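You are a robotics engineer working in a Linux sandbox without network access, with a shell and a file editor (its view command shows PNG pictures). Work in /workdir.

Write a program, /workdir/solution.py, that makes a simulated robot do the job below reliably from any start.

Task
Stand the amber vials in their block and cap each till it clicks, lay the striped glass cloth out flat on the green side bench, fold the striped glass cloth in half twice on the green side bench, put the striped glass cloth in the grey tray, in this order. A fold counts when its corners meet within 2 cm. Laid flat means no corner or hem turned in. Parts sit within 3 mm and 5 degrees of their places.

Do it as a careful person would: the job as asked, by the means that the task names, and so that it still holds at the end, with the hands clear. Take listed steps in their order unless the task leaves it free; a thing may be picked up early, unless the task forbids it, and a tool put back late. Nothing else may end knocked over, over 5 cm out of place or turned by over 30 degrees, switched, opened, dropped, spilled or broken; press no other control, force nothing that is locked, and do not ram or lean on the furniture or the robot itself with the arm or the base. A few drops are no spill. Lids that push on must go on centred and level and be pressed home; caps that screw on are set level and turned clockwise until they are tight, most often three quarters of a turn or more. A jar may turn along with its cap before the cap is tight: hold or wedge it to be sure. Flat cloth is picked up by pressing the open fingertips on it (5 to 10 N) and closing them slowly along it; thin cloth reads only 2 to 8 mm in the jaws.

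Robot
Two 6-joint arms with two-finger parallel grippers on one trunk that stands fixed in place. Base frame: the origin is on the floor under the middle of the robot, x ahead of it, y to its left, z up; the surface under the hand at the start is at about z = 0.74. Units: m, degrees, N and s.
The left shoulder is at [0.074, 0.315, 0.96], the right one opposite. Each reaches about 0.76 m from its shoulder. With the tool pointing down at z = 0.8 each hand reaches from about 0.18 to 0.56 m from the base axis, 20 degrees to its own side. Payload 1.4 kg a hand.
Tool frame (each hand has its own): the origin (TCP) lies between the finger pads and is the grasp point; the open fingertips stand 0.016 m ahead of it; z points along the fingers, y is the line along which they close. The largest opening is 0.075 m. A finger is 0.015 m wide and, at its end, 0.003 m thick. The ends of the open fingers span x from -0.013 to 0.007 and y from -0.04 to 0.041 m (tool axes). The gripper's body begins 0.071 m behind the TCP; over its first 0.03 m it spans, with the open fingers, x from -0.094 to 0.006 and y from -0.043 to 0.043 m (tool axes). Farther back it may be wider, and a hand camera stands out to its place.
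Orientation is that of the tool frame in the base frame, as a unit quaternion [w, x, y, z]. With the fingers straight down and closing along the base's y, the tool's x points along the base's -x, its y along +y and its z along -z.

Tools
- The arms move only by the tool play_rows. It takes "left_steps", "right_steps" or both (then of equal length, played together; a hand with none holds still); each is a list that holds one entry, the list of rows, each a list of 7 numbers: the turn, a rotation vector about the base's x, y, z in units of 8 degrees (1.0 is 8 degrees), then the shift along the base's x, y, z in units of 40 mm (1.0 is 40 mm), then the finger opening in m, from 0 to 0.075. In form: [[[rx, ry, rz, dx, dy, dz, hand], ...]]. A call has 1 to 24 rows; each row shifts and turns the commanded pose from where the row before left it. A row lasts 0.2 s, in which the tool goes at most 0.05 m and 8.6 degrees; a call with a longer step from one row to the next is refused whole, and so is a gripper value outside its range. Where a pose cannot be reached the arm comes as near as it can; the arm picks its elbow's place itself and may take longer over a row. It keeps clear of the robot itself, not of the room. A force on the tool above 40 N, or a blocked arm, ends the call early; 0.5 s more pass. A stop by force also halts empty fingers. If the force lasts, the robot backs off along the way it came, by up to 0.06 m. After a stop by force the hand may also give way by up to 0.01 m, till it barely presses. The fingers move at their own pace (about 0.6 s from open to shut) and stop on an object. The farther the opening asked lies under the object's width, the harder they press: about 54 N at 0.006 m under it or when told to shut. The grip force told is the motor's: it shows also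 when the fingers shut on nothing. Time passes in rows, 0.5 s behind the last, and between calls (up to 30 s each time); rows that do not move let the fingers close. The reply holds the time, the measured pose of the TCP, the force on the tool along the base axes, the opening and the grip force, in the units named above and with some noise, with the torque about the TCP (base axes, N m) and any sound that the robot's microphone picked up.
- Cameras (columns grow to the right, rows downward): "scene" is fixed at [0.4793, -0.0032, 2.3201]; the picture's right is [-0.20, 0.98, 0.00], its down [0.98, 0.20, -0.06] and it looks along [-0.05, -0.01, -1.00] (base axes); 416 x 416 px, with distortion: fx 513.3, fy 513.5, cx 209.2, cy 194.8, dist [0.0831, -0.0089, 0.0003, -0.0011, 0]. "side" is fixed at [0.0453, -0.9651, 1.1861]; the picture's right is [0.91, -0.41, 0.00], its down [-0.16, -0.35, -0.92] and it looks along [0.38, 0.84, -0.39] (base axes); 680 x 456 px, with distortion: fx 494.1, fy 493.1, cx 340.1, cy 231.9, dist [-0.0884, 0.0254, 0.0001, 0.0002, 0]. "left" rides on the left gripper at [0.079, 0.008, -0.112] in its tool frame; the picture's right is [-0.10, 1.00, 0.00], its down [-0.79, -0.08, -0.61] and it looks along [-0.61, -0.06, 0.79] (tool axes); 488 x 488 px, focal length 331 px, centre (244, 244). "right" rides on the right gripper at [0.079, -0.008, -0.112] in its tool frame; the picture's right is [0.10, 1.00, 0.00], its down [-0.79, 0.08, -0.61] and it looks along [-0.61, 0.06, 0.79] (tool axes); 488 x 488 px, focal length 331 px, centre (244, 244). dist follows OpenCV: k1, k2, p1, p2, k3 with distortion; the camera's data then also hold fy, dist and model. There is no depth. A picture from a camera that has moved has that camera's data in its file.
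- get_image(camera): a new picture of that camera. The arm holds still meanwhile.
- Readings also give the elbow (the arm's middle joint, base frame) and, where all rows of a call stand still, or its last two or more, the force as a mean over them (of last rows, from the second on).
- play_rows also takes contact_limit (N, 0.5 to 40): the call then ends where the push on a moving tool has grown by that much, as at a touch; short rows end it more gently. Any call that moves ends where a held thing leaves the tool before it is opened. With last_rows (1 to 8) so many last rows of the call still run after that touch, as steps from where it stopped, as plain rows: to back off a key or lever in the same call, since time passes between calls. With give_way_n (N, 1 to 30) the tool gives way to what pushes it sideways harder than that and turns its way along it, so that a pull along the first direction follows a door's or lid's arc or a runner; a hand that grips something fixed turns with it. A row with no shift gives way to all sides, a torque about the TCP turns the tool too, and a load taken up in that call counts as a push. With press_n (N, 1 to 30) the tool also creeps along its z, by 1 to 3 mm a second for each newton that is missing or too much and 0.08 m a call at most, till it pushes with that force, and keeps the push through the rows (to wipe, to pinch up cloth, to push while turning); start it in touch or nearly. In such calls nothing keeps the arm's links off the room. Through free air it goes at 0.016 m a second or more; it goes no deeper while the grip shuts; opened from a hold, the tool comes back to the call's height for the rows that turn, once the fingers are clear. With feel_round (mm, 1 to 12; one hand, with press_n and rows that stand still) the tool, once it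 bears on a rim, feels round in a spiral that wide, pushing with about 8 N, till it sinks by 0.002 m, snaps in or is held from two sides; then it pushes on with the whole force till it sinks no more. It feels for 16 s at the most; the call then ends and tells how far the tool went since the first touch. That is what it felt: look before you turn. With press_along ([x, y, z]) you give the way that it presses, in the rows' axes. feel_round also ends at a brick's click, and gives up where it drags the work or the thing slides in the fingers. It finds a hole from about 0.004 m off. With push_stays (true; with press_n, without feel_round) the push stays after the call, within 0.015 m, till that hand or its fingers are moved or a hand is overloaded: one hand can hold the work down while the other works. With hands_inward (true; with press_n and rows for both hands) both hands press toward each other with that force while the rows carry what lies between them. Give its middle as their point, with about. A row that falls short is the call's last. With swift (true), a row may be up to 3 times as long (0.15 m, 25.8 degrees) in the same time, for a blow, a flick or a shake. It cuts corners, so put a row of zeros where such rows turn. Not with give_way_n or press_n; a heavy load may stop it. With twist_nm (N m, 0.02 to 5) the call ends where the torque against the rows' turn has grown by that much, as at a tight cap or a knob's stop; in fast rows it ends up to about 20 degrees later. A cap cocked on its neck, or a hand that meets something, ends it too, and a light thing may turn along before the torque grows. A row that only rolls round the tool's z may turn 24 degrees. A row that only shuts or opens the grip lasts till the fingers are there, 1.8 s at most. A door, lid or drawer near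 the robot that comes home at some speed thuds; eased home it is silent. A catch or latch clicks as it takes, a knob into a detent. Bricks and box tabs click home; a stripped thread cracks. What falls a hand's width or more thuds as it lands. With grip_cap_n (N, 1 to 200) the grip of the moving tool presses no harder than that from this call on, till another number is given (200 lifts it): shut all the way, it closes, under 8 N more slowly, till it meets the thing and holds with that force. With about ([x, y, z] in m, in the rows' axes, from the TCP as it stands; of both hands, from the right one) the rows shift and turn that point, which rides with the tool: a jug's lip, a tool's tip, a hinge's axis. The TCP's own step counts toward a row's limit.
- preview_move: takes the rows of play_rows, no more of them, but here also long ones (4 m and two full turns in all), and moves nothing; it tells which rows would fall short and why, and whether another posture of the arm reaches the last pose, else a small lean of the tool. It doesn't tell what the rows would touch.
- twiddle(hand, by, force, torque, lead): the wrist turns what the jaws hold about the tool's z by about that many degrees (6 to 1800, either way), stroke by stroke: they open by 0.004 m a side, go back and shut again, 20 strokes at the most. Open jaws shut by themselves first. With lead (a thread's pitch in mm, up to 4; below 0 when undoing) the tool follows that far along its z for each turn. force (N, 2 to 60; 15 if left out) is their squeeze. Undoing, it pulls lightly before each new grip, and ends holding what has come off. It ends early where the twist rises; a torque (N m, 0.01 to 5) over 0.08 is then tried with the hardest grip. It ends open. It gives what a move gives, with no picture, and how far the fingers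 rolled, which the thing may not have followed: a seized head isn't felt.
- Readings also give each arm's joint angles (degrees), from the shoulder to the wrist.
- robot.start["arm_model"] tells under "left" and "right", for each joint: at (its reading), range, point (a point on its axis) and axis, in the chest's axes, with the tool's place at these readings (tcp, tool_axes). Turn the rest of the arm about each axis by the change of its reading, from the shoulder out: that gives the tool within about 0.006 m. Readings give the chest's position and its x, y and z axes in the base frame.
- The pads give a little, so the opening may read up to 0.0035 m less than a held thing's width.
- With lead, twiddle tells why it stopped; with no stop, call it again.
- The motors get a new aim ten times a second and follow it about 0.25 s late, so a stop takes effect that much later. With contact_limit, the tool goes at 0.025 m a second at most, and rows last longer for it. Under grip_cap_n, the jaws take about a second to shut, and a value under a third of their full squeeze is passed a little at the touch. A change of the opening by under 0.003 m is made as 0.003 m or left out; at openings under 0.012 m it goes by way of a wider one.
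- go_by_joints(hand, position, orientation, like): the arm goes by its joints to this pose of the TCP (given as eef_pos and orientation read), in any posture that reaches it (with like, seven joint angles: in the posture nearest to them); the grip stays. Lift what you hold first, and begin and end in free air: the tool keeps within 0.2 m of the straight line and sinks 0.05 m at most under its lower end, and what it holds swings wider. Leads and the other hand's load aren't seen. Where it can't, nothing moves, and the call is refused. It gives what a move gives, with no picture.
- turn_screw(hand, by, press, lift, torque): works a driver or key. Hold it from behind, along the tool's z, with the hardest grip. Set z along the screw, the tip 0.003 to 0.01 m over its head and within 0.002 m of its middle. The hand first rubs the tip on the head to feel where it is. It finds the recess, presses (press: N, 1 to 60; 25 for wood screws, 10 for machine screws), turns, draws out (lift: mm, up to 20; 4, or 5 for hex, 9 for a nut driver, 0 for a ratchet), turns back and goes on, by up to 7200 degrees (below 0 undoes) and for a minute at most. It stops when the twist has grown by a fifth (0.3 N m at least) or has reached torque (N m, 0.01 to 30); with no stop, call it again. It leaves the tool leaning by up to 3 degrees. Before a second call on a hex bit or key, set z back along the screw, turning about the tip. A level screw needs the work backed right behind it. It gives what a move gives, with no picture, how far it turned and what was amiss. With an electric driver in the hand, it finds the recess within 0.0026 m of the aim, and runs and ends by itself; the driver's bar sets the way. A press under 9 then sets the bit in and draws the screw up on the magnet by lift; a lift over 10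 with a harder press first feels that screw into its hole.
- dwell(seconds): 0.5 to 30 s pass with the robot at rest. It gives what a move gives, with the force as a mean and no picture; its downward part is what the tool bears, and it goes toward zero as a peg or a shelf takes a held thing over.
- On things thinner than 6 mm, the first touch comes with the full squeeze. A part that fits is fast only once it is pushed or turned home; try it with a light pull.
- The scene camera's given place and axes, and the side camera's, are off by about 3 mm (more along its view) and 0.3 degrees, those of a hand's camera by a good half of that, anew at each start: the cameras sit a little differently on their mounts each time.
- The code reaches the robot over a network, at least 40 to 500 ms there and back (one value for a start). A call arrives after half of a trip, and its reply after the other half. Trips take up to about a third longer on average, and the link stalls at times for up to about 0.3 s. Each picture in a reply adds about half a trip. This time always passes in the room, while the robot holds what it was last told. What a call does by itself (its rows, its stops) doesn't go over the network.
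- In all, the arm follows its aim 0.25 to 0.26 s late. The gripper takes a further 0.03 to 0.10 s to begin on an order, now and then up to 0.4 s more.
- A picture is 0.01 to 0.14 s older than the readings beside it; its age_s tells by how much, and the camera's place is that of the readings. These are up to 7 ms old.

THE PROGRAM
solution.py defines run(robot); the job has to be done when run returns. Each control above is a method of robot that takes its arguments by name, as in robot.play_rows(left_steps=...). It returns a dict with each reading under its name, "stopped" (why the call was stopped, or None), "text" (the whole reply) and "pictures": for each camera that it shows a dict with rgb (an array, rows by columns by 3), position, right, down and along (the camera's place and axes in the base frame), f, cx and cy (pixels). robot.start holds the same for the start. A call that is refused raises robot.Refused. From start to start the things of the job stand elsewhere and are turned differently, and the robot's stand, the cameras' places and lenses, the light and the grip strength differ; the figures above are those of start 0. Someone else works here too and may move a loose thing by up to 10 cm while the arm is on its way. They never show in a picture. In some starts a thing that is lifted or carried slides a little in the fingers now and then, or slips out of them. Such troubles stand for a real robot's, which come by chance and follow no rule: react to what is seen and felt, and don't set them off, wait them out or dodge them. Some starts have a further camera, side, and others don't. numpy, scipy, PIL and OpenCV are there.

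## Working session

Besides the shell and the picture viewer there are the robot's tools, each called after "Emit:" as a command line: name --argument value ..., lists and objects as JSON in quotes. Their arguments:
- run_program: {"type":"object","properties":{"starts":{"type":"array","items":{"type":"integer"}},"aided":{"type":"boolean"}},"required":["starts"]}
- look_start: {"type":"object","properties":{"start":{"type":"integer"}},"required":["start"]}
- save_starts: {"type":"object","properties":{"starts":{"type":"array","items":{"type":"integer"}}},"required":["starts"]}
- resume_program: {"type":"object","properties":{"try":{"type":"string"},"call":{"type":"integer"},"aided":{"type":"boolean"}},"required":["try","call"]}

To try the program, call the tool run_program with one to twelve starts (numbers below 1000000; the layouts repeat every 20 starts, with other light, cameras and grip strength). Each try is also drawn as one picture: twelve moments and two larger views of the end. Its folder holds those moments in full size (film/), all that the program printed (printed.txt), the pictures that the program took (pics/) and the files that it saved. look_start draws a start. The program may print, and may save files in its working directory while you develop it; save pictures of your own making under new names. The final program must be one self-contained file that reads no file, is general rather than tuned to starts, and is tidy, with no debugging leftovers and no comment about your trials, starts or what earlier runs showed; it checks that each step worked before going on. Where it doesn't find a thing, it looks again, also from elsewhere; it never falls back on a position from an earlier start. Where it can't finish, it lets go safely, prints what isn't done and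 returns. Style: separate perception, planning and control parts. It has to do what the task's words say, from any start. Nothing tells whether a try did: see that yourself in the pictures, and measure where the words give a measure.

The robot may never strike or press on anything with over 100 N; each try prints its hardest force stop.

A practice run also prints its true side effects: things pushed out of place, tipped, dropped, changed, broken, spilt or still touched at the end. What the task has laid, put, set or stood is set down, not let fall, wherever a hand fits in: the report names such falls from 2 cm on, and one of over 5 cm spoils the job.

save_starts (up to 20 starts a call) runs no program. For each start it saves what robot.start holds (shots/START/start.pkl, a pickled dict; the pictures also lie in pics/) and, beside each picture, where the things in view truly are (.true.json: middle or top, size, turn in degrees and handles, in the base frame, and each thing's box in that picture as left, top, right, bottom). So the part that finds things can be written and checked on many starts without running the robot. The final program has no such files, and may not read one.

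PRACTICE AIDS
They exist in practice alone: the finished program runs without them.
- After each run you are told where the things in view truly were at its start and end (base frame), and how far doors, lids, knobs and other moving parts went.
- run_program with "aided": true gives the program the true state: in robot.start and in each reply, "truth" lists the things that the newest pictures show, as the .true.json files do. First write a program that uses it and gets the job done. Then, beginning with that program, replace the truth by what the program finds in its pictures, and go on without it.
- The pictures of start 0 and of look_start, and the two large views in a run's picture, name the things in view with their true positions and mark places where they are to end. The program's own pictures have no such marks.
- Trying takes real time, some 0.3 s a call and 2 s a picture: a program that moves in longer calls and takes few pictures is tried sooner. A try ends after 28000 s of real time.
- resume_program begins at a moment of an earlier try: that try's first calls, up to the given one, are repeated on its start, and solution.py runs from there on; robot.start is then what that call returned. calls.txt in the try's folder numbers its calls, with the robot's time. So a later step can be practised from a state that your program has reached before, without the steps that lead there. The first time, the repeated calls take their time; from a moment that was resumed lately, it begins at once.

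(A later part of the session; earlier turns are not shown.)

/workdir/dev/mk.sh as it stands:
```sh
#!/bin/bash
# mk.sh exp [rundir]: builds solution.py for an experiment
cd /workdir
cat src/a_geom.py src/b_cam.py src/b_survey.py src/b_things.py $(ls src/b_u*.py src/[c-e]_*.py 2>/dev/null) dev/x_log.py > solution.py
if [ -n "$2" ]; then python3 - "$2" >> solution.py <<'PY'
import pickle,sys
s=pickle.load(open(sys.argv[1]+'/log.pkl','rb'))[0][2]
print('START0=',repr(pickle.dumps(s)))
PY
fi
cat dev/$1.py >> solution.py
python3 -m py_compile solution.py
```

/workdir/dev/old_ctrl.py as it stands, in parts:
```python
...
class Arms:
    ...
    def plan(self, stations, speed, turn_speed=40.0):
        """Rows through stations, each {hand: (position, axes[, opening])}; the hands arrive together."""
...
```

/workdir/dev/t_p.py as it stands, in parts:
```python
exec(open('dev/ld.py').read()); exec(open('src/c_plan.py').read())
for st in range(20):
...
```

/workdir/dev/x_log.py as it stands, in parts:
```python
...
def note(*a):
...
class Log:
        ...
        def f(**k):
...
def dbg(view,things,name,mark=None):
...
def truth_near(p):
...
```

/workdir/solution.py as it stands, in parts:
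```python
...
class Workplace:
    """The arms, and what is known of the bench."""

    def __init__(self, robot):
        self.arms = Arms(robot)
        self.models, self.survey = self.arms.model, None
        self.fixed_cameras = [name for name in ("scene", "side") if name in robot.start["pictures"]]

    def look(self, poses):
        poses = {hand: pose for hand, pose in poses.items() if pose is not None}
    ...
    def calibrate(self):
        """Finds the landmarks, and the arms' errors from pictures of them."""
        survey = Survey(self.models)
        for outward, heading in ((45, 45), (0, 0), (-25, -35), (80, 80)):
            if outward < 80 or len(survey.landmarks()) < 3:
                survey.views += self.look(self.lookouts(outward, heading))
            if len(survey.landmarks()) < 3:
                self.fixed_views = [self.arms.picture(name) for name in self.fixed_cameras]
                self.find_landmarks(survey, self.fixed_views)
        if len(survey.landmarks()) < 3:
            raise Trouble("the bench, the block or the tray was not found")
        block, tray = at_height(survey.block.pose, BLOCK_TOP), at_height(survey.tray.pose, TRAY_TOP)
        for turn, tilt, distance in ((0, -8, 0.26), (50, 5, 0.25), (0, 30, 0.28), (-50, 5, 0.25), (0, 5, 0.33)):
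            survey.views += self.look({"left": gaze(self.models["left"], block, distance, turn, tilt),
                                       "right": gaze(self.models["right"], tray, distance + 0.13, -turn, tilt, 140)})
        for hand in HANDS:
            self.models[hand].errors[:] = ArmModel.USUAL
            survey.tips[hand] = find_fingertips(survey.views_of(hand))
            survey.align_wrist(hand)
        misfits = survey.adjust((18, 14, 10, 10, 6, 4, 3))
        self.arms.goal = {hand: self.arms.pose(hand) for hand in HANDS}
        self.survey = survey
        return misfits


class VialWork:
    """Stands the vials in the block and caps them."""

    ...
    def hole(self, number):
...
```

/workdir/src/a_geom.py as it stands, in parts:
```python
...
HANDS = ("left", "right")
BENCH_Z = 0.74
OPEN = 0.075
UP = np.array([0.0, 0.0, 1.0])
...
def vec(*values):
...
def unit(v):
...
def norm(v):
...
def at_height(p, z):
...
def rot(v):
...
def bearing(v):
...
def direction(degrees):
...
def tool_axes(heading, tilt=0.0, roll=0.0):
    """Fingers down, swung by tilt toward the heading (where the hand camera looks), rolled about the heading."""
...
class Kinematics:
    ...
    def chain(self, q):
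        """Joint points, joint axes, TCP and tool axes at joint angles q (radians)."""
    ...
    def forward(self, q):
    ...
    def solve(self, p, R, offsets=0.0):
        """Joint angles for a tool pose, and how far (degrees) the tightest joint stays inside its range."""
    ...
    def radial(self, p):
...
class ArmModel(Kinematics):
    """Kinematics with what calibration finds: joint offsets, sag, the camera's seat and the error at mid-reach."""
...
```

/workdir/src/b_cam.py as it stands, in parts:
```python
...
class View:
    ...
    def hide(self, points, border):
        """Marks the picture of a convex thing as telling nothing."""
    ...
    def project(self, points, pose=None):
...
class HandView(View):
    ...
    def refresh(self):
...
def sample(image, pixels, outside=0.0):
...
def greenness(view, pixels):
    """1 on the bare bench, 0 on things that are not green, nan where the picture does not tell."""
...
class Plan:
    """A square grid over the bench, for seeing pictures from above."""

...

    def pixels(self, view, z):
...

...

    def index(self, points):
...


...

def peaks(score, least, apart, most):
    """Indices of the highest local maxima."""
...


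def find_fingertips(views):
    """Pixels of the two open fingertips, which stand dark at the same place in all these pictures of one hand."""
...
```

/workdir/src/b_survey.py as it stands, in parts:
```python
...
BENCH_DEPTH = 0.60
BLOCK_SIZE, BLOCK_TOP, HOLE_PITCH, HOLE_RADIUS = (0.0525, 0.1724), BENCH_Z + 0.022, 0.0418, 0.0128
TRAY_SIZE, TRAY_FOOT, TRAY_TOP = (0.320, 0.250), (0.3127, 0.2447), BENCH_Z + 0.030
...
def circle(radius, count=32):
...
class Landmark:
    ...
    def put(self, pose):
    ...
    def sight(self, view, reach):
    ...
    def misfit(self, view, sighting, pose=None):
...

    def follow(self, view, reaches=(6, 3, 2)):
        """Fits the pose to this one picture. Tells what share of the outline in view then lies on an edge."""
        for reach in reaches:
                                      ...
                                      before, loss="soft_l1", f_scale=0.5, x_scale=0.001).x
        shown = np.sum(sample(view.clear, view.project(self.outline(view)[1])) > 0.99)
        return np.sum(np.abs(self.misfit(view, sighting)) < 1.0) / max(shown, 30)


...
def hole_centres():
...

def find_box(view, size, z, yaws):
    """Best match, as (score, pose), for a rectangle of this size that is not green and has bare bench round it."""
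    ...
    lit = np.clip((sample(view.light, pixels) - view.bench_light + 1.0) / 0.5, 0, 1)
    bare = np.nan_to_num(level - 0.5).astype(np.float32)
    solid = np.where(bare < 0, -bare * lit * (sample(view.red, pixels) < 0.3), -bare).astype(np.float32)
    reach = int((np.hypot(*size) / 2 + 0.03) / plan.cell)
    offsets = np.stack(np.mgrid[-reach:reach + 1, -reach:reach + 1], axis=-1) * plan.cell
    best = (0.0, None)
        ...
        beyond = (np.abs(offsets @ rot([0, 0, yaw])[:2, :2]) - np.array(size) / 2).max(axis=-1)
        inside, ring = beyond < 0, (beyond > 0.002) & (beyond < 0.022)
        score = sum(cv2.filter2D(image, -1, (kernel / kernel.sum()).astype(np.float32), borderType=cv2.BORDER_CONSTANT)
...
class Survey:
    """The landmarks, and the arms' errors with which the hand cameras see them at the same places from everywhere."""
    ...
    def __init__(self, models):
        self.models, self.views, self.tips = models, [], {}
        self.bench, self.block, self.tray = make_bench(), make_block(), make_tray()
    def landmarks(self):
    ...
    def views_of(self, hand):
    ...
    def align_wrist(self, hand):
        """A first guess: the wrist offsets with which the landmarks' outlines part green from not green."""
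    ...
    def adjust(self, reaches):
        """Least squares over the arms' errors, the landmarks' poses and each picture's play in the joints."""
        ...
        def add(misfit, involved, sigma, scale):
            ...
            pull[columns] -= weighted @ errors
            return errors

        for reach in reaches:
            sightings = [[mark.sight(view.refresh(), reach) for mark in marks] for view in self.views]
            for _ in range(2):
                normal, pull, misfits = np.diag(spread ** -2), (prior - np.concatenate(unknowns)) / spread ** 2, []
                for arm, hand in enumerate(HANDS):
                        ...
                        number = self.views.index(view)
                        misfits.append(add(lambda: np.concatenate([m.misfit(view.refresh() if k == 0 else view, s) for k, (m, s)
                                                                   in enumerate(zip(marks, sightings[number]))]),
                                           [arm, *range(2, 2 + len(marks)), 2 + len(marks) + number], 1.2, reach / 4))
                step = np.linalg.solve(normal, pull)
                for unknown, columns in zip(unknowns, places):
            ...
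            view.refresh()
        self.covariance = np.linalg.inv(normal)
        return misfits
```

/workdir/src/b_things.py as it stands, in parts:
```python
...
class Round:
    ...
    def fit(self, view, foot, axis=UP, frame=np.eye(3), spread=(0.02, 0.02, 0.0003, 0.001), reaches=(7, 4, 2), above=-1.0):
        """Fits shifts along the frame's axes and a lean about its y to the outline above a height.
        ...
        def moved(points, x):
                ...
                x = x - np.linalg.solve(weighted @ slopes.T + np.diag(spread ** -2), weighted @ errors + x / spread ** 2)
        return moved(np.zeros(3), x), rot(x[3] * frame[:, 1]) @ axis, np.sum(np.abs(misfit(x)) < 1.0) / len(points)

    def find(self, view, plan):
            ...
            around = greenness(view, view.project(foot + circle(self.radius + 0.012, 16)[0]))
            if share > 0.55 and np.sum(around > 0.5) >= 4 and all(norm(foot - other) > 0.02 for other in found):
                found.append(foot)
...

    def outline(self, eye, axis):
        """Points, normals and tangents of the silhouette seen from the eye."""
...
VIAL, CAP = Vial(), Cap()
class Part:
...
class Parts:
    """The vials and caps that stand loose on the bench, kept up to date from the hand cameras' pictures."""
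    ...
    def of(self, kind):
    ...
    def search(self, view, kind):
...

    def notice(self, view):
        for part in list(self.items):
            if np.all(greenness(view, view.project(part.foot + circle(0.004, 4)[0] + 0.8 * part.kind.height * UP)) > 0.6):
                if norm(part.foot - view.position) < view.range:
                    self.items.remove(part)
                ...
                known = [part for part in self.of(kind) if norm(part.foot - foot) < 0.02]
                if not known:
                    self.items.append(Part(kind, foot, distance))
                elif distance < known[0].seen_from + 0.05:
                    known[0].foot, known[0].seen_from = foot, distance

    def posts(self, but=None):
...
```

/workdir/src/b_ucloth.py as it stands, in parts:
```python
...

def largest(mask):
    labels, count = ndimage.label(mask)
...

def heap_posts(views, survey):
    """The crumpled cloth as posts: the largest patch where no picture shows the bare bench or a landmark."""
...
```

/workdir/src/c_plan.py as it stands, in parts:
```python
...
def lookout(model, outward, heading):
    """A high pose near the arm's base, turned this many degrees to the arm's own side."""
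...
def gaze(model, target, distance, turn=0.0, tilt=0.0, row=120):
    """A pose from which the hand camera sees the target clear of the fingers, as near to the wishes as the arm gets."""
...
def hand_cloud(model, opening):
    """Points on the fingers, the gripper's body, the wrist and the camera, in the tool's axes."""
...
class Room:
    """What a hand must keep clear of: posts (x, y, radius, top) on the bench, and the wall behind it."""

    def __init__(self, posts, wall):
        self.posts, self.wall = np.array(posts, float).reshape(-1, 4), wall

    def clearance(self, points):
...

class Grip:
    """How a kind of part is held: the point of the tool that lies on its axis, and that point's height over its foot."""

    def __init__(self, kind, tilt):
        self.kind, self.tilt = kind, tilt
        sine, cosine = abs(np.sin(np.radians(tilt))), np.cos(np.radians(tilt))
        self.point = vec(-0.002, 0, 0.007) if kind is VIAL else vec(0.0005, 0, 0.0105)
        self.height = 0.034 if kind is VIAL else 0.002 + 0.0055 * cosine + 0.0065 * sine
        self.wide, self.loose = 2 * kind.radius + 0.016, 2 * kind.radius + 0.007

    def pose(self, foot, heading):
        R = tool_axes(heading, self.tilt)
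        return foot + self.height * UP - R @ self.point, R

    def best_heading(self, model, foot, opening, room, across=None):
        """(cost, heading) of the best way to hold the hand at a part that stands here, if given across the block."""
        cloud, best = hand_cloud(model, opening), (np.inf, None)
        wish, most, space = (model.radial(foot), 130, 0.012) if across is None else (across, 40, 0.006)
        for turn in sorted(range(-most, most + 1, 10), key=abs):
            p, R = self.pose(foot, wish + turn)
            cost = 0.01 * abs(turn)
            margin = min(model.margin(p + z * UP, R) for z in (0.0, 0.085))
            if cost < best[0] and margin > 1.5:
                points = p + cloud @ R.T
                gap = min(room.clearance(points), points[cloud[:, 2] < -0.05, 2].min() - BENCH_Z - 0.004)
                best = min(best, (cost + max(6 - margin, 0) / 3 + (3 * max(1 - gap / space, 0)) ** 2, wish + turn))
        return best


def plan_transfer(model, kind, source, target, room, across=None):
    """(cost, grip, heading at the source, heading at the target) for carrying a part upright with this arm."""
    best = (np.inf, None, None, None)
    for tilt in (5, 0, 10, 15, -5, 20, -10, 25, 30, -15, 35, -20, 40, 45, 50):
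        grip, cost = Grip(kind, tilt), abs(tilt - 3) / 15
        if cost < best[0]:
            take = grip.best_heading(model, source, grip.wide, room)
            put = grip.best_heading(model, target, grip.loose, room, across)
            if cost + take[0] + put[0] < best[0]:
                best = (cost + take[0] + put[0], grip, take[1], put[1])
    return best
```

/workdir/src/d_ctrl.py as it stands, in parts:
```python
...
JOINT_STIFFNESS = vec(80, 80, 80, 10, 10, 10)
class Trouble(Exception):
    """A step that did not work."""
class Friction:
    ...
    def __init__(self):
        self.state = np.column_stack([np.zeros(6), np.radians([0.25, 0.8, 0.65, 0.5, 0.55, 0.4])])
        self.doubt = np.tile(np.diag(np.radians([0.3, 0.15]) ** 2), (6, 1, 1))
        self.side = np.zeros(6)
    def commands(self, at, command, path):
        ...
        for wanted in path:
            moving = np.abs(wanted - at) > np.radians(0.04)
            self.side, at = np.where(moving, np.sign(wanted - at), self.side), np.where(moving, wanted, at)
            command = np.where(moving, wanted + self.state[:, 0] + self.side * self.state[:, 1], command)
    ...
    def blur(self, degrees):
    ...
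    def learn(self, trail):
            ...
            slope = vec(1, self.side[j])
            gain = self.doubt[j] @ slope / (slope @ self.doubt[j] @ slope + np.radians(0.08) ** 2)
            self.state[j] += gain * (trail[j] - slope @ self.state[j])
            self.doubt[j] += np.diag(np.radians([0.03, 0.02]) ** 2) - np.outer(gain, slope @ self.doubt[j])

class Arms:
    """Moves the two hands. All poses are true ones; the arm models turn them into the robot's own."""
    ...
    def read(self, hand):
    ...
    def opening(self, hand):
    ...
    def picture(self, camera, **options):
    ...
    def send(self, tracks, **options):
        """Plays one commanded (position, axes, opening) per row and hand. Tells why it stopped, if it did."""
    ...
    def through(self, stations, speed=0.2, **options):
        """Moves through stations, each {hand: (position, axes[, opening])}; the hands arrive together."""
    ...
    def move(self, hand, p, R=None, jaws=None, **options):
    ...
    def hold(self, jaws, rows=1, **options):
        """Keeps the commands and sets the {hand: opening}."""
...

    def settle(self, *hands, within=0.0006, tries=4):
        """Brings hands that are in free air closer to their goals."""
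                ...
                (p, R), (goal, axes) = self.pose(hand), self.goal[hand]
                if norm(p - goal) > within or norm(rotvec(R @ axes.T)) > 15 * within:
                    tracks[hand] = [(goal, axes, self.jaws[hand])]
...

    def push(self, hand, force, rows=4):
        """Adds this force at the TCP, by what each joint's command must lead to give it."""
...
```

View /workdir/dev/v.png

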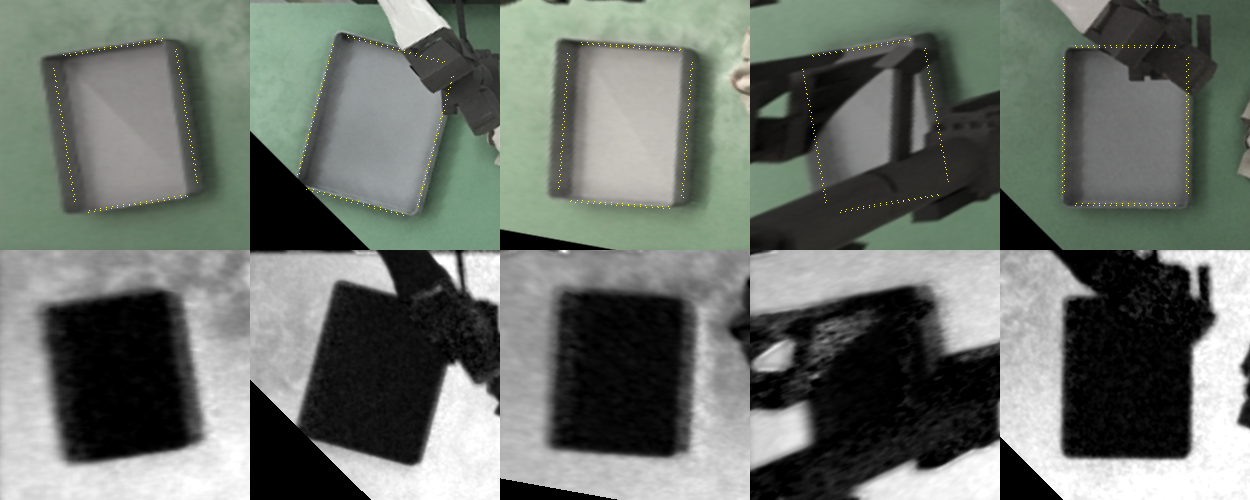

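```bash
cd /workdir; python3 - <<'E'
s=open('src/b_survey.py').read()
s=s.replace("bare = np.nan_to_num(level - 0.5).astype(np.float32)","bare = np.nan_to_num(np.clip(2 * level - 0.9, -0.5, 0.5)).astype(np.float32)")
s=s.replace("reach = int((np.hypot(*size) / 2 + 0.03) / plan.cell)","reach = int(0.7 * np.hypot(*size) / plan.cell)")
s=s.replace("(beyond < 0.022)","(beyond < 0.14 * max(size))")
open('src/b_survey.py','w').write(s)
E
python3 dev/t_b.py | tail -5
```

```text
scene 0.24 0.20592141151428223 4.7572455406188965 (0.9826152920722961, array([0.442, 0.376, 0.   ])) (0.6662566661834717, array([ 0.562, -0.42 ,  0.175])) [5.036]
side 0.236 0.20078134536743164 4.530850887298584 (0.9024200439453125, array([0.438, 0.376, 0.   ])) (0.6107134819030762, array([ 0.554, -0.436,  0.087])) [4.913]
scene 0.24 0.20145773887634277 4.771237373352051 (0.9800314903259277, array([0.442, 0.376, 0.   ])) (0.7646802663803101, array([ 0.558, -0.416,  0.175])) [5.023]
side 0.236 0.19886068999767303 4.566963195800781 (0.8847439885139465, array([0.438, 0.376, 0.   ])) (0.6293392181396484, array([ 0.554, -0.44 ,  0.175])) [4.906]
0: 0.98(8) 0.97(5) S | 1: 0.99(4) 0.42(462) S | 2: 0.52(618) 0.92(7) S | 3: 0.87(6) 0.91(2) S | 4: 0.99(12) 0.88(16) S | 5: 0.98(6) 0.69(5) S | 6: 0.92(4) 0.77(4) S | 7: 0.96(3) 0.77(8) S | 8: 0.99(8) 0.70(8) S | 9: 0.97(6) 0.71(11) S | 10: 0.98(3) 0.86(6) S | 11: 0.96(6) 0.92(9) S | 12: 0.98(3) 0.81(5) S | 13: 0.98(6) 0.90(10) S | 14: 0.93(2) 0.78(5) S | 15: 0.88(4) 0.91(4) S | 16: 0.99(4) 0.91(7) S | 17: 0.97(8) 0.84(7) S | 18: 0.98(10) 0.87(7) S | 19: 0.98(4) 0.67(16) S
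```

```bash
cd /workdir; python3 - <<'E'
s=open('src/d_ctrl.py').read()
s=s.replace("np.diag(np.radians([0.3, 0.15]) ** 2)","np.diag(np.radians([0.3, 0.1]) ** 2)").replace("np.radians(0.08) ** 2","np.radians(0.18) ** 2").replace("np.radians([0.03, 0.02])","np.radians([0.04, 0.01])")
s=s.replace("np.radians([0.25, 0.8, 0.65, 0.5, 0.55, 0.4])","np.radians([0.18, 0.8, 0.55, 0.4, 0.35, 0.3])").replace("np.radians(0.04)\n","np.radians(0.06)\n")
s=s.replace("within=0.0006, tries=4","within=0.001, tries=2").replace("15 * within","12 * within")
a=s.index("    def push(self")
s=s[:a]+'''    def lead(self, hand, force):
        """By how much the joints' commands must lead the joints for this force at the TCP."""
        points, axes, tcp, _ = self.model[hand].chain(self.joints(hand))
        return np.cross(axes, tcp - points) @ force / JOINT_STIFFNESS

    def push(self, hand, force, rows=4):
        """Adds this force to what the hand exerts."""
        model, lead = self.model[hand], self.lead(hand, force)
        told = model.solve(*self.told[hand])[0]
        return self.send({hand: [(*model.forward(told + lead * min(k / rows, 1)), self.jaws[hand]) for k in range(1, rows + 2)]})

    def feel_down(self, hand, newtons):
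        """Presses what is held down and feels round until it sinks."""
        if not self.hold({hand: self.jaws[hand]}, rows=2, press_n=newtons, press_along=[0, 0, -1], feel_round=5):
            self.told[hand] = self.model[hand].forward(self.joints(hand) + self.lead(hand, -self.force(hand)))
            self.friction[hand].blur(1.0)
            self.push(hand, self.force(hand))
        self.goal[hand] = self.pose(hand)

    def relax(self, hand):
        """Takes the pose that the hand has got to as its goal, so that it no longer presses."""
        model, joints, state = self.model[hand], self.joints(hand), self.friction[hand].state
        trail = np.clip(model.solve(*self.told[hand])[0] - joints - state[:, 0], -state[:, 1] / 2, state[:, 1] / 2)
        self.send({hand: [(*model.forward(joints + state[:, 0] + trail), self.jaws[hand])]})
        self.goal[hand] = self.pose(hand)
'''
open('src/d_ctrl.py','w').write(s)

s=open('src/b_things.py').read()
s=s.replace('''        return moved(np.zeros(3), x), rot(x[3] * frame[:, 1]) @ axis, np.sum(np.abs(misfit(x)) < 1.0) / len(points)
''','''        shown = max(np.sum(sample(view.clear, pixels[:, None] + across[:, None] * [[-3], [3]]).min(axis=1) > 0.99), 0.45 * len(points))
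        return moved(np.zeros(3), x), rot(x[3] * frame[:, 1]) @ axis, np.sum(np.abs(misfit(x)) < 1.0) / shown
''').replace("if share > 0.55 and","if share > 0.65 and")
s=s.replace('''    def outline(self, eye, axis):''','''    def hull(self, foot, axis=UP):
        ring = circle(self.radius, 12)[0] @ rot(np.cross(UP, axis) * np.arccos(np.clip(axis[2], -1, 1)) / max(np.hypot(*axis[:2]), 1e-9)).T
        return np.vstack([foot + ring, foot + ring + self.height * axis])

    def outline(self, eye, axis):''')
s=s.replace('''    def notice(self, view):
''','''    def notice(self, view):
        """Takes in a picture. Gives the parts that it shows."""
        seen = []
''').replace('''                if not known:
                    self.items.append(Part(kind, foot, distance))
                elif distance < known[0].seen_from + 0.05:
                    known[0].foot, known[0].seen_from = foot, distance
''','''                seen.append(known[0] if known else Part(kind, foot, distance))
                if not known:
                    self.items.append(seen[-1])
                elif distance < max(seen[-1].seen_from, 0.3):
                    seen[-1].foot, seen[-1].seen_from = foot, distance
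        return seen
''')
open('src/b_things.py','w').write(s)

s=open('src/b_survey.py').read()
s=s.replace('''        shown = np.sum(sample(view.clear, view.project(self.outline(view)[1])) > 0.99)
        return np.sum(np.abs(self.misfit(view, sighting)) < 1.0) / max(shown, 30)
''','''        return self.agreement(view)
''').replace('''    def follow(self, view''','''    def agreement(self, view):
        """What share of the outline in view lies on an edge."""
        shown = np.sum(sample(view.clear, view.project(self.outline(view)[1])) > 0.99)
        return np.sum(np.abs(self.misfit(view, self.sight(view, 2))) < 1.2) / max(shown, 30)

    def follow(self, view''').replace("Tells what share of the outline in view then lies on an edge.","Tells how well they then agree.")
s=s.replace('''        self.covariance = np.linalg.inv(normal)
        return misfits
''','').replace("normal, pull, misfits = np.diag(spread ** -2), (prior - np.concatenate(unknowns)) / spread ** 2, []","normal, pull = np.diag(spread ** -2), (prior - np.concatenate(unknowns)) / spread ** 2")
s=s.replace('''                        misfits.append(add(lambda: np.concatenate([m.misfit(view.refresh() if k == 0 else view, s) for k, (m, s)
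                                                                   in enumerate(zip(marks, sightings[number]))]),
                                           [arm, *range(2, 2 + len(marks)), 2 + len(marks) + number], 1.2, reach / 4))
''','''                        add(lambda: misfits(view.refresh(), sightings[number]),
                            [arm, *range(2, 2 + len(marks)), 2 + len(marks) + number], 1.2, reach / 4)
''').replace('''            return errors

''','''
        def misfits(view, seen):
            return np.concatenate([mark.misfit(view, sighting) for mark, sighting in zip(marks, seen)])

''')
open('src/b_survey.py','w').write(s)

s=open('src/c_plan.py').read()
a=s.index("class Grip:")
s=s[:a]+'''class Grip:
    """How an upright part is held: the tool's tilt, and the part's foot in the tool's axes."""

    def __init__(self, kind, tilt):
        sine, cosine = np.sin(np.radians(tilt)), np.cos(np.radians(tilt))
        point = vec(-0.002, 0, 0.007) if kind is VIAL else vec(0.0005, 0, 0.0105)
        height = 0.035 if kind is VIAL else 0.002 + 0.0055 * cosine + 0.0065 * abs(sine)
        self.kind, self.tilt, self.foot = kind, tilt, point + height * vec(sine, 0, cosine)
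        self.wide, self.loose = 2 * kind.radius + 0.016, 2 * kind.radius + 0.007

    def pose(self, foot, heading):
        R = tool_axes(heading, self.tilt)
        return foot - R @ self.foot, R

    def placed(self, tool):
        """Foot and axis of the part when the tool has this pose."""
        return tool[0] + tool[1] @ self.foot, tool[1] @ tool_axes(0, self.tilt)[2]

    def see(self, view):
        """Measures how the part sits in the fingers. Tells whether it was made out."""
        (p, R), (foot, axis), kind = view.tool, self.placed(view.tool), self.kind
        best = kind.fit(view, foot, axis, R, (0.002, 0.0005, 0.001, 0.04))
        if best[2] < 0.75:
            pivot = p + R @ vec(0, 0, 0.009)
            tries = [(pivot + turn @ (foot - pivot) + R @ shift, turn @ axis)
                     for turn in (rot(lean * R[:, 1]) for lean in (0, -0.2, 0.2, -0.4, 0.4))
                     for shift in ((0, 0, 0), (0, 0, 0.005), (0, 0, 0.01), (-0.005, 0, 0), (0.005, 0, 0))]
            best = max([best] + [kind.fit(view, *start, R, (0.003, 0.0005, 0.003, 0.1)) for start in tries], key=lambda fit: fit[2])
        note("  held", (R.T @ (best[0] - p) - self.foot) * 1e3, "lean %.1f" % np.degrees(np.cross(axis, best[1]) @ R[:, 1]), "%.2f" % best[2])
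        if best[2] > 0.55:
            axis = R.T @ best[1]
            self.foot, self.tilt = R.T @ (best[0] - p), float(np.degrees(np.arctan2(-axis[0], -axis[2])))
        view.hide(kind.hull(*self.placed(view.tool)), 3)
        return best[2] > 0.55

    def best_heading(self, model, foot, opening, room, across=None):
        """(cost, heading) of the best way to hold the hand at a part that stands here, if given across the block."""
        cloud, best = hand_cloud(model, opening), (np.inf, None)
        wish, most, space = (model.radial(foot), 130, 0.012) if across is None else (across, 40, 0.006)
        for turn in sorted(range(-most, most + 1, 10), key=abs):
            p, R = self.pose(foot, wish + turn)
            cost = 0.01 * abs(turn)
            margin = min(model.margin(p + z * UP, R) for z in (0.0, 0.085))
            if cost < best[0] and margin > 1.5:
                points = p + cloud @ R.T
                gap = min(room.clearance(points), points[cloud[:, 2] < -0.05, 2].min() - BENCH_Z - 0.004)
                best = min(best, (cost + max(6 - margin, 0) / 3 + (3 * max(1 - gap / space, 0)) ** 2, wish + turn))
        return best


def plan_pick(model, kind, source, room, target, across):
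    """(cost, grip, heading) for taking a part so that it can also be put on the target, if there is one."""
    best = (np.inf, None, None)
    for tilt in (5, 0, 10, 15, -5, 20, -10, 25, 30, -15, 35, -20, 40, 45, 50):
        grip, cost = Grip(kind, tilt), abs(tilt - 3) / 15
        if cost < best[0]:
            take, heading = grip.best_heading(model, source, grip.wide, room)
            if target is not None and cost + take < best[0]:
                cost += grip.best_heading(model, target, grip.loose, room, across)[0]
            if cost + take < best[0]:
                best = (cost + take, grip, heading)
    return best


def free_spot(model, grip, room):
    """(foot, heading) for setting a held part down within easy reach and apart from everything."""
    spots = [at_height(model.base, BENCH_Z) + r * direction(a) for r in np.arange(0.26, 0.5, 0.03) for a in range(-50, 51, 8)]
    spots = [(max(0.06 - room.clearance(spot[None] - UP), 0) * 100 + abs(model.distance(spot) - 0.36) * 10, tuple(spot))
             for spot in spots if spot[0] > room.wall - BENCH_DEPTH + 0.05 and room.on_bench(spot)]
    options = [(cost + best[0], spot, best[1]) for cost, spot in sorted(spots)[:12]
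               for best in [grip.best_heading(model, vec(*spot), grip.wide, room)] if best[1] is not None]
    return (vec(*min(options)[1]), min(options)[2]) if options else None
'''
s=s.replace('''    def __init__(self, posts, wall):
        self.posts, self.wall = np.array(posts, float).reshape(-1, 4), wall
''','''    def __init__(self, posts, survey):
        self.posts, self.wall = np.array(posts, float).reshape(-1, 4), survey.bench.pose[0] + BENCH_DEPTH
        self.on_bench = lambda spot: survey.ends[0] + 0.06 < spot[1] < survey.ends[1] - 0.06
''')
open('src/c_plan.py','w').write(s)

s=open('src/b_survey.py').read()
s=s.replace('''def find_box(''','''def find_bench_ends(views, near):
    """The lowest and the highest y at which the pictures show the bench."""
    plan = Plan((near + 0.05, -1.2), (near + BENCH_DEPTH - 0.05, 1.3), 0.01)
    bare = np.any([greenness(view, plan.pixels(view, BENCH_Z)) > 0.6 for view in views], axis=0)
    return plan.xy[0, np.nonzero(largest(ndimage.binary_opening(bare, iterations=3)).any(axis=0))[0][[0, -1]], 1]


def find_box(''').replace("self.models, self.views, self.tips = models, [], {}","self.models, self.views, self.tips, self.ends = models, [], {}, None")
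open('src/b_survey.py','w').write(s)
s=open('src/b_ucloth.py').read()
a=s.index("def largest"); b=s.index("def heap_posts")
open('src/b_ucloth.py','w').write(s[:a]+s[b:])
t=open('src/b_cam.py').read()
open('src/b_cam.py','w').write(t.replace("def peaks(",s[a:b]+"def peaks("))
E
cat > src/e_job.py <<'E'


# =====================================================================================================
# The job: getting to know the bench
# =====================================================================================================

CRUISE = BENCH_Z + 0.085


class Workplace:
    """The arms, and what is known of the bench."""

    def __init__(self, robot):
        self.arms = Arms(robot)
        self.models, self.survey, self.fixed_views = self.arms.model, None, []
        self.fixed_cameras = [name for name in ("scene", "side") if name in robot.start["pictures"]]

    def look(self, poses):
        poses = {hand: pose for hand, pose in poses.items() if pose is not None}
        if poses:
            self.arms.through([poses], speed=0.22)
        return [self.arms.picture(hand) for hand in poses]

    def lookouts(self, outward=45, heading=45):
        return {hand: lookout(self.models[hand], outward, heading) for hand in HANDS}

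    def find_landmarks(self, survey):
        views = self.fixed_views = [self.arms.picture(name) for name in self.fixed_cameras]
        for edge in map(find_bench_edge, views):
            if survey.bench.pose is None and edge is not None:
                survey.bench.put((edge, 0.0, 0.0))
        for mark, shape in ((survey.block, (BLOCK_SIZE, BLOCK_TOP, range(-30, 31, 10))),
                            (survey.tray, (TRAY_SIZE, TRAY_TOP - 0.01, range(-45, 46, 5)))):
            (score, pose), view = max(((find_box(view, *shape), view) for view in views), key=lambda match: match[0][0])
            if mark.pose is None and score > 0.6:
                mark.put(pose)
                mark.follow(view, (3, 2))
                mark.put(mark.pose)

    def take_survey(self):
        """Finds the landmarks, and the arms' errors from pictures of them. Tells whether all pictures agree."""
        survey = Survey(self.models)
        for outward, heading in ((45, 45), (0, 0), (-25, -35), (80, 80)):
            if outward < 80 or len(survey.landmarks()) < 3:
                survey.views += self.look(self.lookouts(outward, heading))
            if len(survey.landmarks()) < 3:
                self.find_landmarks(survey)
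        if len(survey.landmarks()) < 3:
            return False
        block, tray, close = at_height(survey.block.pose, BLOCK_TOP), at_height(survey.tray.pose, TRAY_TOP), []
        for turn, tilt, distance in ((0, -8, 0.26), (50, 5, 0.25), (0, 30, 0.28), (-50, 5, 0.25), (0, 5, 0.33)):
            close += self.look({"left": gaze(self.models["left"], block, distance, turn, tilt),
                                "right": gaze(self.models["right"], tray, distance + 0.13, -turn, tilt, 140)})
        survey.views += close
        for hand in HANDS:
            self.models[hand].errors[:] = ArmModel.USUAL
            survey.tips[hand] = find_fingertips(survey.views_of(hand))
            survey.align_wrist(hand)
        survey.adjust((18, 14, 10, 10, 6, 4, 3))
        survey.ends = find_bench_ends(survey.views + self.fixed_views, survey.bench.pose[0])
        self.survey, self.arms.goal = survey, {hand: self.arms.pose(hand) for hand in HANDS}
        shares = [(survey.block if view.model is self.models["left"] else survey.tray).agreement(view) for view in close]
        note("survey", np.round(shares, 2), survey.block.pose, survey.tray.pose, survey.bench.pose[0], survey.ends)
        return min(shares) > 0.3

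    def calibrate(self):
        if not any(self.take_survey() for _ in range(3)) and self.survey is None:
            raise Trouble("the bench, the block or the tray was not found")
        self.arms.through([{"right": self.lookouts()["right"]}])


# =====================================================================================================
# The job: vials and caps
# =====================================================================================================

HOLE_FLOOR, CAP_OVERLAP = BLOCK_TOP - 0.016, 0.010
HOLES = range(4)


class VialWork:
    """Stands the vials in the block and caps them."""

    def __init__(self, place):
        self.arms, self.survey, self.block = place.arms, place.survey, place.survey.block
        self.hand, self.model, self.parts = "left", place.models["left"], Parts(place.survey)
        self.filled = {VIAL: set(), CAP: set()}
        self.heap = heap_posts(self.survey.views + place.fixed_views, self.survey)
        for view in self.survey.views:
            self.parts.notice(view)

    def seat(self, kind, number):
        """Where the foot of a part is to end."""
        z = HOLE_FLOOR + (VIAL.height - CAP_OVERLAP if kind is CAP else 0.0)
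        return at_height(self.block.placed(hole_centres()[number]), z)

    def room(self, but=None):
        slab = self.block.placed([(x, y, 0) for x in np.linspace(-0.019, 0.019, 4) for y in np.linspace(-0.079, 0.079, 14)])
        posts = [(x, y, 0.009, BLOCK_TOP) for x, y, _ in slab] + self.heap + self.parts.posts(but)
        posts += [(*self.seat(kind, number)[:2], kind.radius, self.seat(kind, number)[2] + kind.height)
                  for kind, numbers in self.filled.items() for number in numbers if number != but]
        return Room(posts, self.survey)

    def across(self):
        return float(np.degrees(self.block.pose[2]))

    def travel(self, p, R, jaws=None, grip=None):
        """Goes up, over and down to a pose, high enough for the hand and what it holds."""
        arms, hand = self.arms, self.hand
        (start, axes), cloud = arms.goal[hand], hand_cloud(self.model, OPEN)
        cloud = cloud if grip is None else np.vstack([cloud, grip.foot])
        height = CRUISE - min((cloud @ R[2]).min(), (cloud @ axes[2]).min())
        jaws = arms.jaws[hand] if jaws is None else jaws
        stations = [(at_height(start, height), axes)] if start[2] < height - 0.002 else []
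        stations += [(at_height(p, max(p[2], height)), R, jaws)] + ([(p, R, jaws)] if p[2] < height else [])
        if arms.through([{hand: station} for station in stations], speed=0.18):
            raise Trouble("the hand was stopped on its way")
        if grip is not None and arms.opening(hand) < 0.01:
            raise Trouble("the %s was lost" % grip.kind.name)

    def look_at(self, target, distance=0.33, turn=0.0, grip=None):
        pose = gaze(self.model, target, distance, turn, 10)
        if pose is not None:
            self.travel(*pose, OPEN if grip is None else None, grip)
        return self.arms.picture(self.hand)

    def hunt(self):
        """Looks round the block until all parts that are still wanted are known."""
        wanted = {kind: len(HOLES) - len(numbers) for kind, numbers in self.filled.items()}
        if all(len(self.parts.of(kind)) >= count for kind, count in wanted.items()):
            return
        scene, centre = self.arms.picture("scene"), at_height(self.block.pose, BENCH_Z)
        hints = [foot for kind in wanted for foot in self.parts.search(scene, kind)]
        places = [centre + (x, y, 0) for x, y in ((0.2, 0.15), (0.2, -0.15), (0, -0.3), (-0.1, -0.1), (-0.1, 0.12), (0.05, 0.28))]
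        for number, target in enumerate(hints + places):
            if all(len(self.parts.of(kind)) >= count for kind, count in wanted.items()):
                return
            if number >= len(hints) or all(norm(target - part.foot) > 0.025 for part in self.parts.items):
                self.parts.notice(self.look_at(target))

    def track_block(self, view):
        """Follows the block in a hand camera's picture. Tells whether it is still about where it was."""
        before, clear = self.block.pose, view.clear.copy()
        for number in self.filled[VIAL]:
            view.hide(VIAL.hull(self.seat(VIAL, number) + 0.004 * UP), 5)
        share, view.clear = self.block.follow(view), clear
        note("  block", (self.block.pose - before) * 1e3, "%.2f" % share)
        self.block.pose = self.block.pose if share > 0.55 else before
        return share > 0.55

    def find_block(self, grip=None):
        """Looks for the block afresh."""
        before = self.block.pose
        for turn in (0, 45, -45):
            view = self.look_at(at_height(self.block.pose, BLOCK_TOP), 0.36, turn, grip)
            score, pose = find_box(view, BLOCK_SIZE, BLOCK_TOP, np.degrees(before[2]) + np.arange(-80, 91, 5))
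            self.block.pose = pose if score > 0.5 else before
            if self.track_block(view):
                return
        self.block.pose = before
        raise Trouble("the block was not found")

    def take(self, part, grip, heading):
        arms, hand, kind = self.arms, self.hand, part.kind
        note("take", kind.name, part.foot, "tilt %d heading %d" % (grip.tilt, heading))
        planned = part.foot
        self.travel(*grip.pose(part.foot + (CRUISE - BENCH_Z - grip.kind.height / 2) * UP, heading), OPEN)
        view = arms.picture(hand, border=4)
        if part not in self.parts.notice(view):
            self.parts.items = [other for other in self.parts.items if other is not part]
            dbg(view, [(kind, part.foot, UP)], 'gone')
            raise Trouble("the %s is not where it was" % kind.name)
        if norm(part.foot - planned) > 0.008:
            raise Trouble("the %s has moved" % kind.name)
        p, R = grip.pose(part.foot, heading)
        stopped = arms.through([{hand: (p + 0.055 * UP, R, grip.wide)}, {hand: (p + 0.004 * UP, R)}], speed=0.06)
        view = arms.picture(hand, border=2)
        foot, _, share = kind.fit(view, part.foot, spread=(0.003, 0.003, 0.001, 0.001), reaches=(10, 6, 3, 2))
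        note("  low", (part.foot - planned) * 1e3, (foot - part.foot) * 1e3, "%.2f" % share, truth_near(foot))
        if stopped or share < 0.55 or arms.pose(hand)[0][2] > p[2] + 0.011:
            dbg(view, [(kind, foot, UP)], 'low')
            raise Trouble("the fingers did not get round the %s" % kind.name)
        arms.move(hand, *grip.pose(foot, heading), speed=0.03)
        arms.settle(hand, within=0.0012)
        p, R = arms.pose(hand)
        arms.hold({hand: 2 * kind.radius - 0.008}, rows=2)
        arms.hold({hand: 0.0})
        self.parts.items.remove(part)
        if abs(arms.opening(hand) + 0.001 - 2 * kind.radius) > 0.003:
            raise Trouble("the fingers did not close on the %s" % kind.name)
        grip.foot = R.T @ (foot - p) * (1, 0, 1)

    def let_go(self, grip):
        self.arms.relax(self.hand)
        self.arms.hold({self.hand: grip.loose}, rows=2)
        self.arms.shift(self.hand, (0.03 if grip.kind is VIAL else 0.02) * UP, speed=0.05)

    def set_aside(self, grip):
        """Stands the held part on a free spot of the bench."""
        spot = free_spot(self.model, grip, self.room())
        if spot is None:
            raise Trouble("there is no room for the " + grip.kind.name)
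        foot, heading = spot
        note("aside", foot, heading)
        self.travel(*grip.pose(foot + 0.02 * UP, heading), grip=grip)
        grip.see(self.arms.picture(self.hand, border=2))
        self.arms.through([{self.hand: grip.pose(foot + z * UP, heading)} for z in (0.008, -0.004)], speed=0.025)
        self.let_go(grip)
        self.parts.items.append(Part(grip.kind, foot, 0.3))

    def fetch(self, kind, number):
        """Picks up the nearest loose part for this hole. One that takes a steep hand is first brought nearer."""
        self.hunt()
        if not self.parts.of(kind):
            raise Trouble("no %s was found" % kind.name)
        part = min(self.parts.of(kind), key=lambda part: self.model.distance(part.foot))
        room, seat = self.room(part), self.seat(kind, number)
        cost, grip, heading = plan_pick(self.model, kind, part.foot, room, seat, self.across())
        easy = plan_pick(self.model, kind, seat, self.room(number), None, None)[1]
        if grip is None or easy is not None and grip.tilt > max(20, easy.tilt + 10):
            cost, grip, heading = plan_pick(self.model, kind, part.foot, room, None, None)
            if grip is None:
                raise Trouble("a %s is out of reach" % kind.name)
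            self.take(part, grip, heading)
            self.set_aside(grip)
            return None
        self.take(part, grip, heading)
        return grip

    def line_up(self, grip, number):
        """Brings the held part close over its seat. Gives the seat as it is seen from there, and the heading."""
        arms, hand, kind = self.arms, self.hand, grip.kind
        seat, heights = self.seat(kind, number), [0.06, 0.024] if kind is VIAL else [0.042, 0.026]
        for attempt in range(7):
            cost, heading = grip.best_heading(self.model, seat, grip.loose, self.room(number), self.across())
            if cost > 9:
                break
            pose = grip.pose(seat + heights[0] * UP, heading)
            if len(heights) > 1:
                self.travel(*pose, grip=grip)
            elif arms.move(hand, *pose, speed=0.06) or arms.settle(hand):
                raise Trouble("the hand was stopped over the block")
            view = arms.picture(hand, border=2)
            if not grip.see(view):
                dbg(view, [(kind, *grip.placed(view.tool))], 'unseen')
                break
            found = self.track_block(view)
            dbg(view, [(kind, *grip.placed(view.tool))], 'up', self.block)
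            if not found:
                self.find_block(grip)
                seat, heights = self.seat(kind, number), [0.06, heights[-1]]
                continue
            seat = self.seat(kind, number)
            if kind is CAP:
                foot, _, share = VIAL.fit(view, self.seat(VIAL, number), spread=(0.001, 0.001, 0.0005, 0.001), above=0.025)
                note("  mouth", (foot - self.seat(VIAL, number)) * 1e3, "%.2f" % share)
                seat = at_height(foot, seat[2])
            foot, axis = grip.placed(view.tool)
            note("  miss", (foot - seat) * 1e3)
            if len(heights) == 1 and norm((foot - seat)[:2]) < 0.0012 + 0.0003 * attempt and axis[2] > np.cos(0.03):
                return seat, heading
            heights = heights[-1:]
        self.set_aside(grip)
        raise Trouble("the %s could not be lined up" % kind.name)

    def height(self, grip, seat):
        return grip.placed(self.arms.pose(self.hand))[0][2] - seat[2]

    def lower(self, grip, number, entered):
        """Lowers the held part till it is less than this high over its seat, feeling for the way in. Gives the seat."""
        arms, hand = self.arms, self.hand
        for _ in range(3):
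            seat, heading = self.line_up(grip, number)
            arms.move(hand, *grip.pose(seat + (entered - 0.004) * UP, heading), speed=0.02)
            note("  down %.1f" % (self.height(grip, seat) * 1e3))
            if self.height(grip, seat) < entered:
                arms.move(hand, *grip.pose(seat - 0.003 * UP, heading), speed=0.02)
            if self.height(grip, seat) > 0.005 and arms.opening(hand) > 0.01:
                arms.feel_down(hand, 6)
            note("  IN %.1f" % (self.height(grip, seat) * 1e3))
            if arms.opening(hand) < 0.01:
                raise Trouble("the %s was lost" % grip.kind.name)
            if self.height(grip, seat) < 0.005:
                return seat
            arms.shift(hand, 0.015 * UP, speed=0.04)
        self.set_aside(grip)
        raise Trouble("the %s did not go in" % grip.kind.name)

    def press_till_click(self, most):
        """Presses down harder and harder. Tells whether the cap clicked."""
        arms, hand = self.arms, self.hand
        z, force, clicked = arms.pose(hand)[0][2], 0.0, False
        while not clicked and force < most and arms.pose(hand)[0][2] > z - 0.008:
            stopped, force = arms.push(hand, -4.0 * UP, rows=3), force + 4.0
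            clicked = "snap" in arms.heard or "click" in arms.heard
            if stopped:
                return clicked
        note("  pressed", force, clicked, (arms.pose(hand)[0][2] - z) * 1e3, arms.force(hand))
        arms.push(hand, force * UP)
        return clicked

    def thumb(self, number, heading, tilt):
        """Presses a cap home with the shut fingertips."""
        arms, hand, R = self.arms, self.hand, tool_axes(heading, tilt)
        p = self.seat(CAP, number) + CAP.height * UP - R @ vec(0.005 * np.sign(tilt), 0, 0.016)
        arms.hold({hand: 0.006}, rows=3)
        arms.move(hand, p + 0.008 * UP, R, speed=0.04)
        arms.settle(hand)
        arms.move(hand, p - 0.001 * UP, R, speed=0.02)
        clicked = self.press_till_click(32)
        arms.relax(hand)
        arms.shift(hand, 0.02 * UP, speed=0.05)
        return clicked

    def place(self, kind, number):
        grip = self.fetch(kind, number)
        if grip is None:
            return
        self.lower(grip, number, 0.0125 if kind is VIAL else 0.0065)
        clicked = kind is VIAL or self.press_till_click(24)
        self.let_go(grip)
        self.filled[kind].add(number)
        if not clicked:
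            self.thumb(number, bearing(-self.arms.goal[self.hand][1][:, 0]), grip.tilt)

    def inspect(self):
        """Checks in a picture which holes have their vial and their cap."""
        self.find_block()
        view = self.look_at(at_height(self.block.pose, BLOCK_TOP), 0.24, self.across() - self.model.radial(self.block.pose))
        self.track_block(view)
        for kind, above in ((CAP, -1.0), (VIAL, 0.018)):
            fits = [kind.fit(view, self.seat(kind, n), spread=(0.001, 0.001, 0.002, 0.001), above=above) for n in HOLES]
            note("inspect", kind.name, [(np.round((f[0] - self.seat(kind, n)) * 1e3, 1), round(f[2], 2)) for n, f in enumerate(fits)])
            dbg(view, [(kind, f[0], UP) for f in fits], 'inspect' + kind.name)

    def run(self):
        for kind in (VIAL, CAP):
            for _ in range(16):
                waiting = [number for number in (HOLES if kind is VIAL else self.filled[VIAL]) if number not in self.filled[kind]]
                if not waiting:
                    break
                try:
                    self.place(kind, waiting[0])
                except Trouble as trouble:
                    note("TROUBLE", trouble, self.arms.opening(self.hand))
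                    dbg(self.arms.picture(self.hand), [], 'trouble')
                    if "lost" in str(trouble) or "stopped" in str(trouble):
                        self.arms.picture("scene")
                        self.inspect()
                        raise
            self.inspect()
E
cat > dev/e7.py <<'E'
def go(R):
    W=Workplace(R); W.calibrate(); V=VialWork(W)
    V.run()
    V.travel(*W.lookouts()['left'])
E
dev/mk.sh e7; python3 - <<'E'
exec(open('dev/ld.py').read()); exec(open('src/c_plan.py').read())
print(Grip(VIAL,30).placed(Grip(VIAL,30).pose(vec(.4,.3,.74),20)), Grip(VIAL,30).pose(vec(.4,.3,.74),0)[0])
print(VIAL.hull(np.zeros(3),unit([1,0,1]))[[0,3,12]])
E
python3 dev/t_d.py | grep -v "cap 11" | head -12
```

```text
(array([0.4 , 0.3 , 0.74]), array([-0.,  0.,  1.])) [0.395 0.3   0.78 ]
[[ 0.009  0.    -0.009]
 [ 0.     0.012 -0.   ]
 [ 0.045  0.     0.028]]
1 vial [102 104 102 101] 0 cap [104 103   3   2] 0 0.14s
2 vial [106 102 101 104] 0 cap [104 106 106 107] 0 0.12s
5 vial [104 104 109 102] 0 cap [104 104 109 102] 0 0.12s
6 vial [103 105 103 104] 0 cap [103 104 107 102] 0 0.16s
8 vial [105 102 103 100] 0 cap [105 105 105 107] 0 0.11s
9 vial [102 107 108 100] 0 cap [105 105 106 101] 1 0.11s
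10 vial [  1 101 103 100] 0 cap [104 105 104 105] 1 0.10s
13 vial [  0   2 106 103] 0 cap [105 101 104 101] 0 0.10s
vial 0 3 [-0.605 -0.082] [0.204 0.567]
vial 0.25 45 [ 0.696 -0.108] [1.483 1.594]
vial 0.4 51 [ 1.059 -0.76 ] [1.296 1.755]
vial 1 23 [ 3.119 -1.09 ] [3.959 3.787]
```

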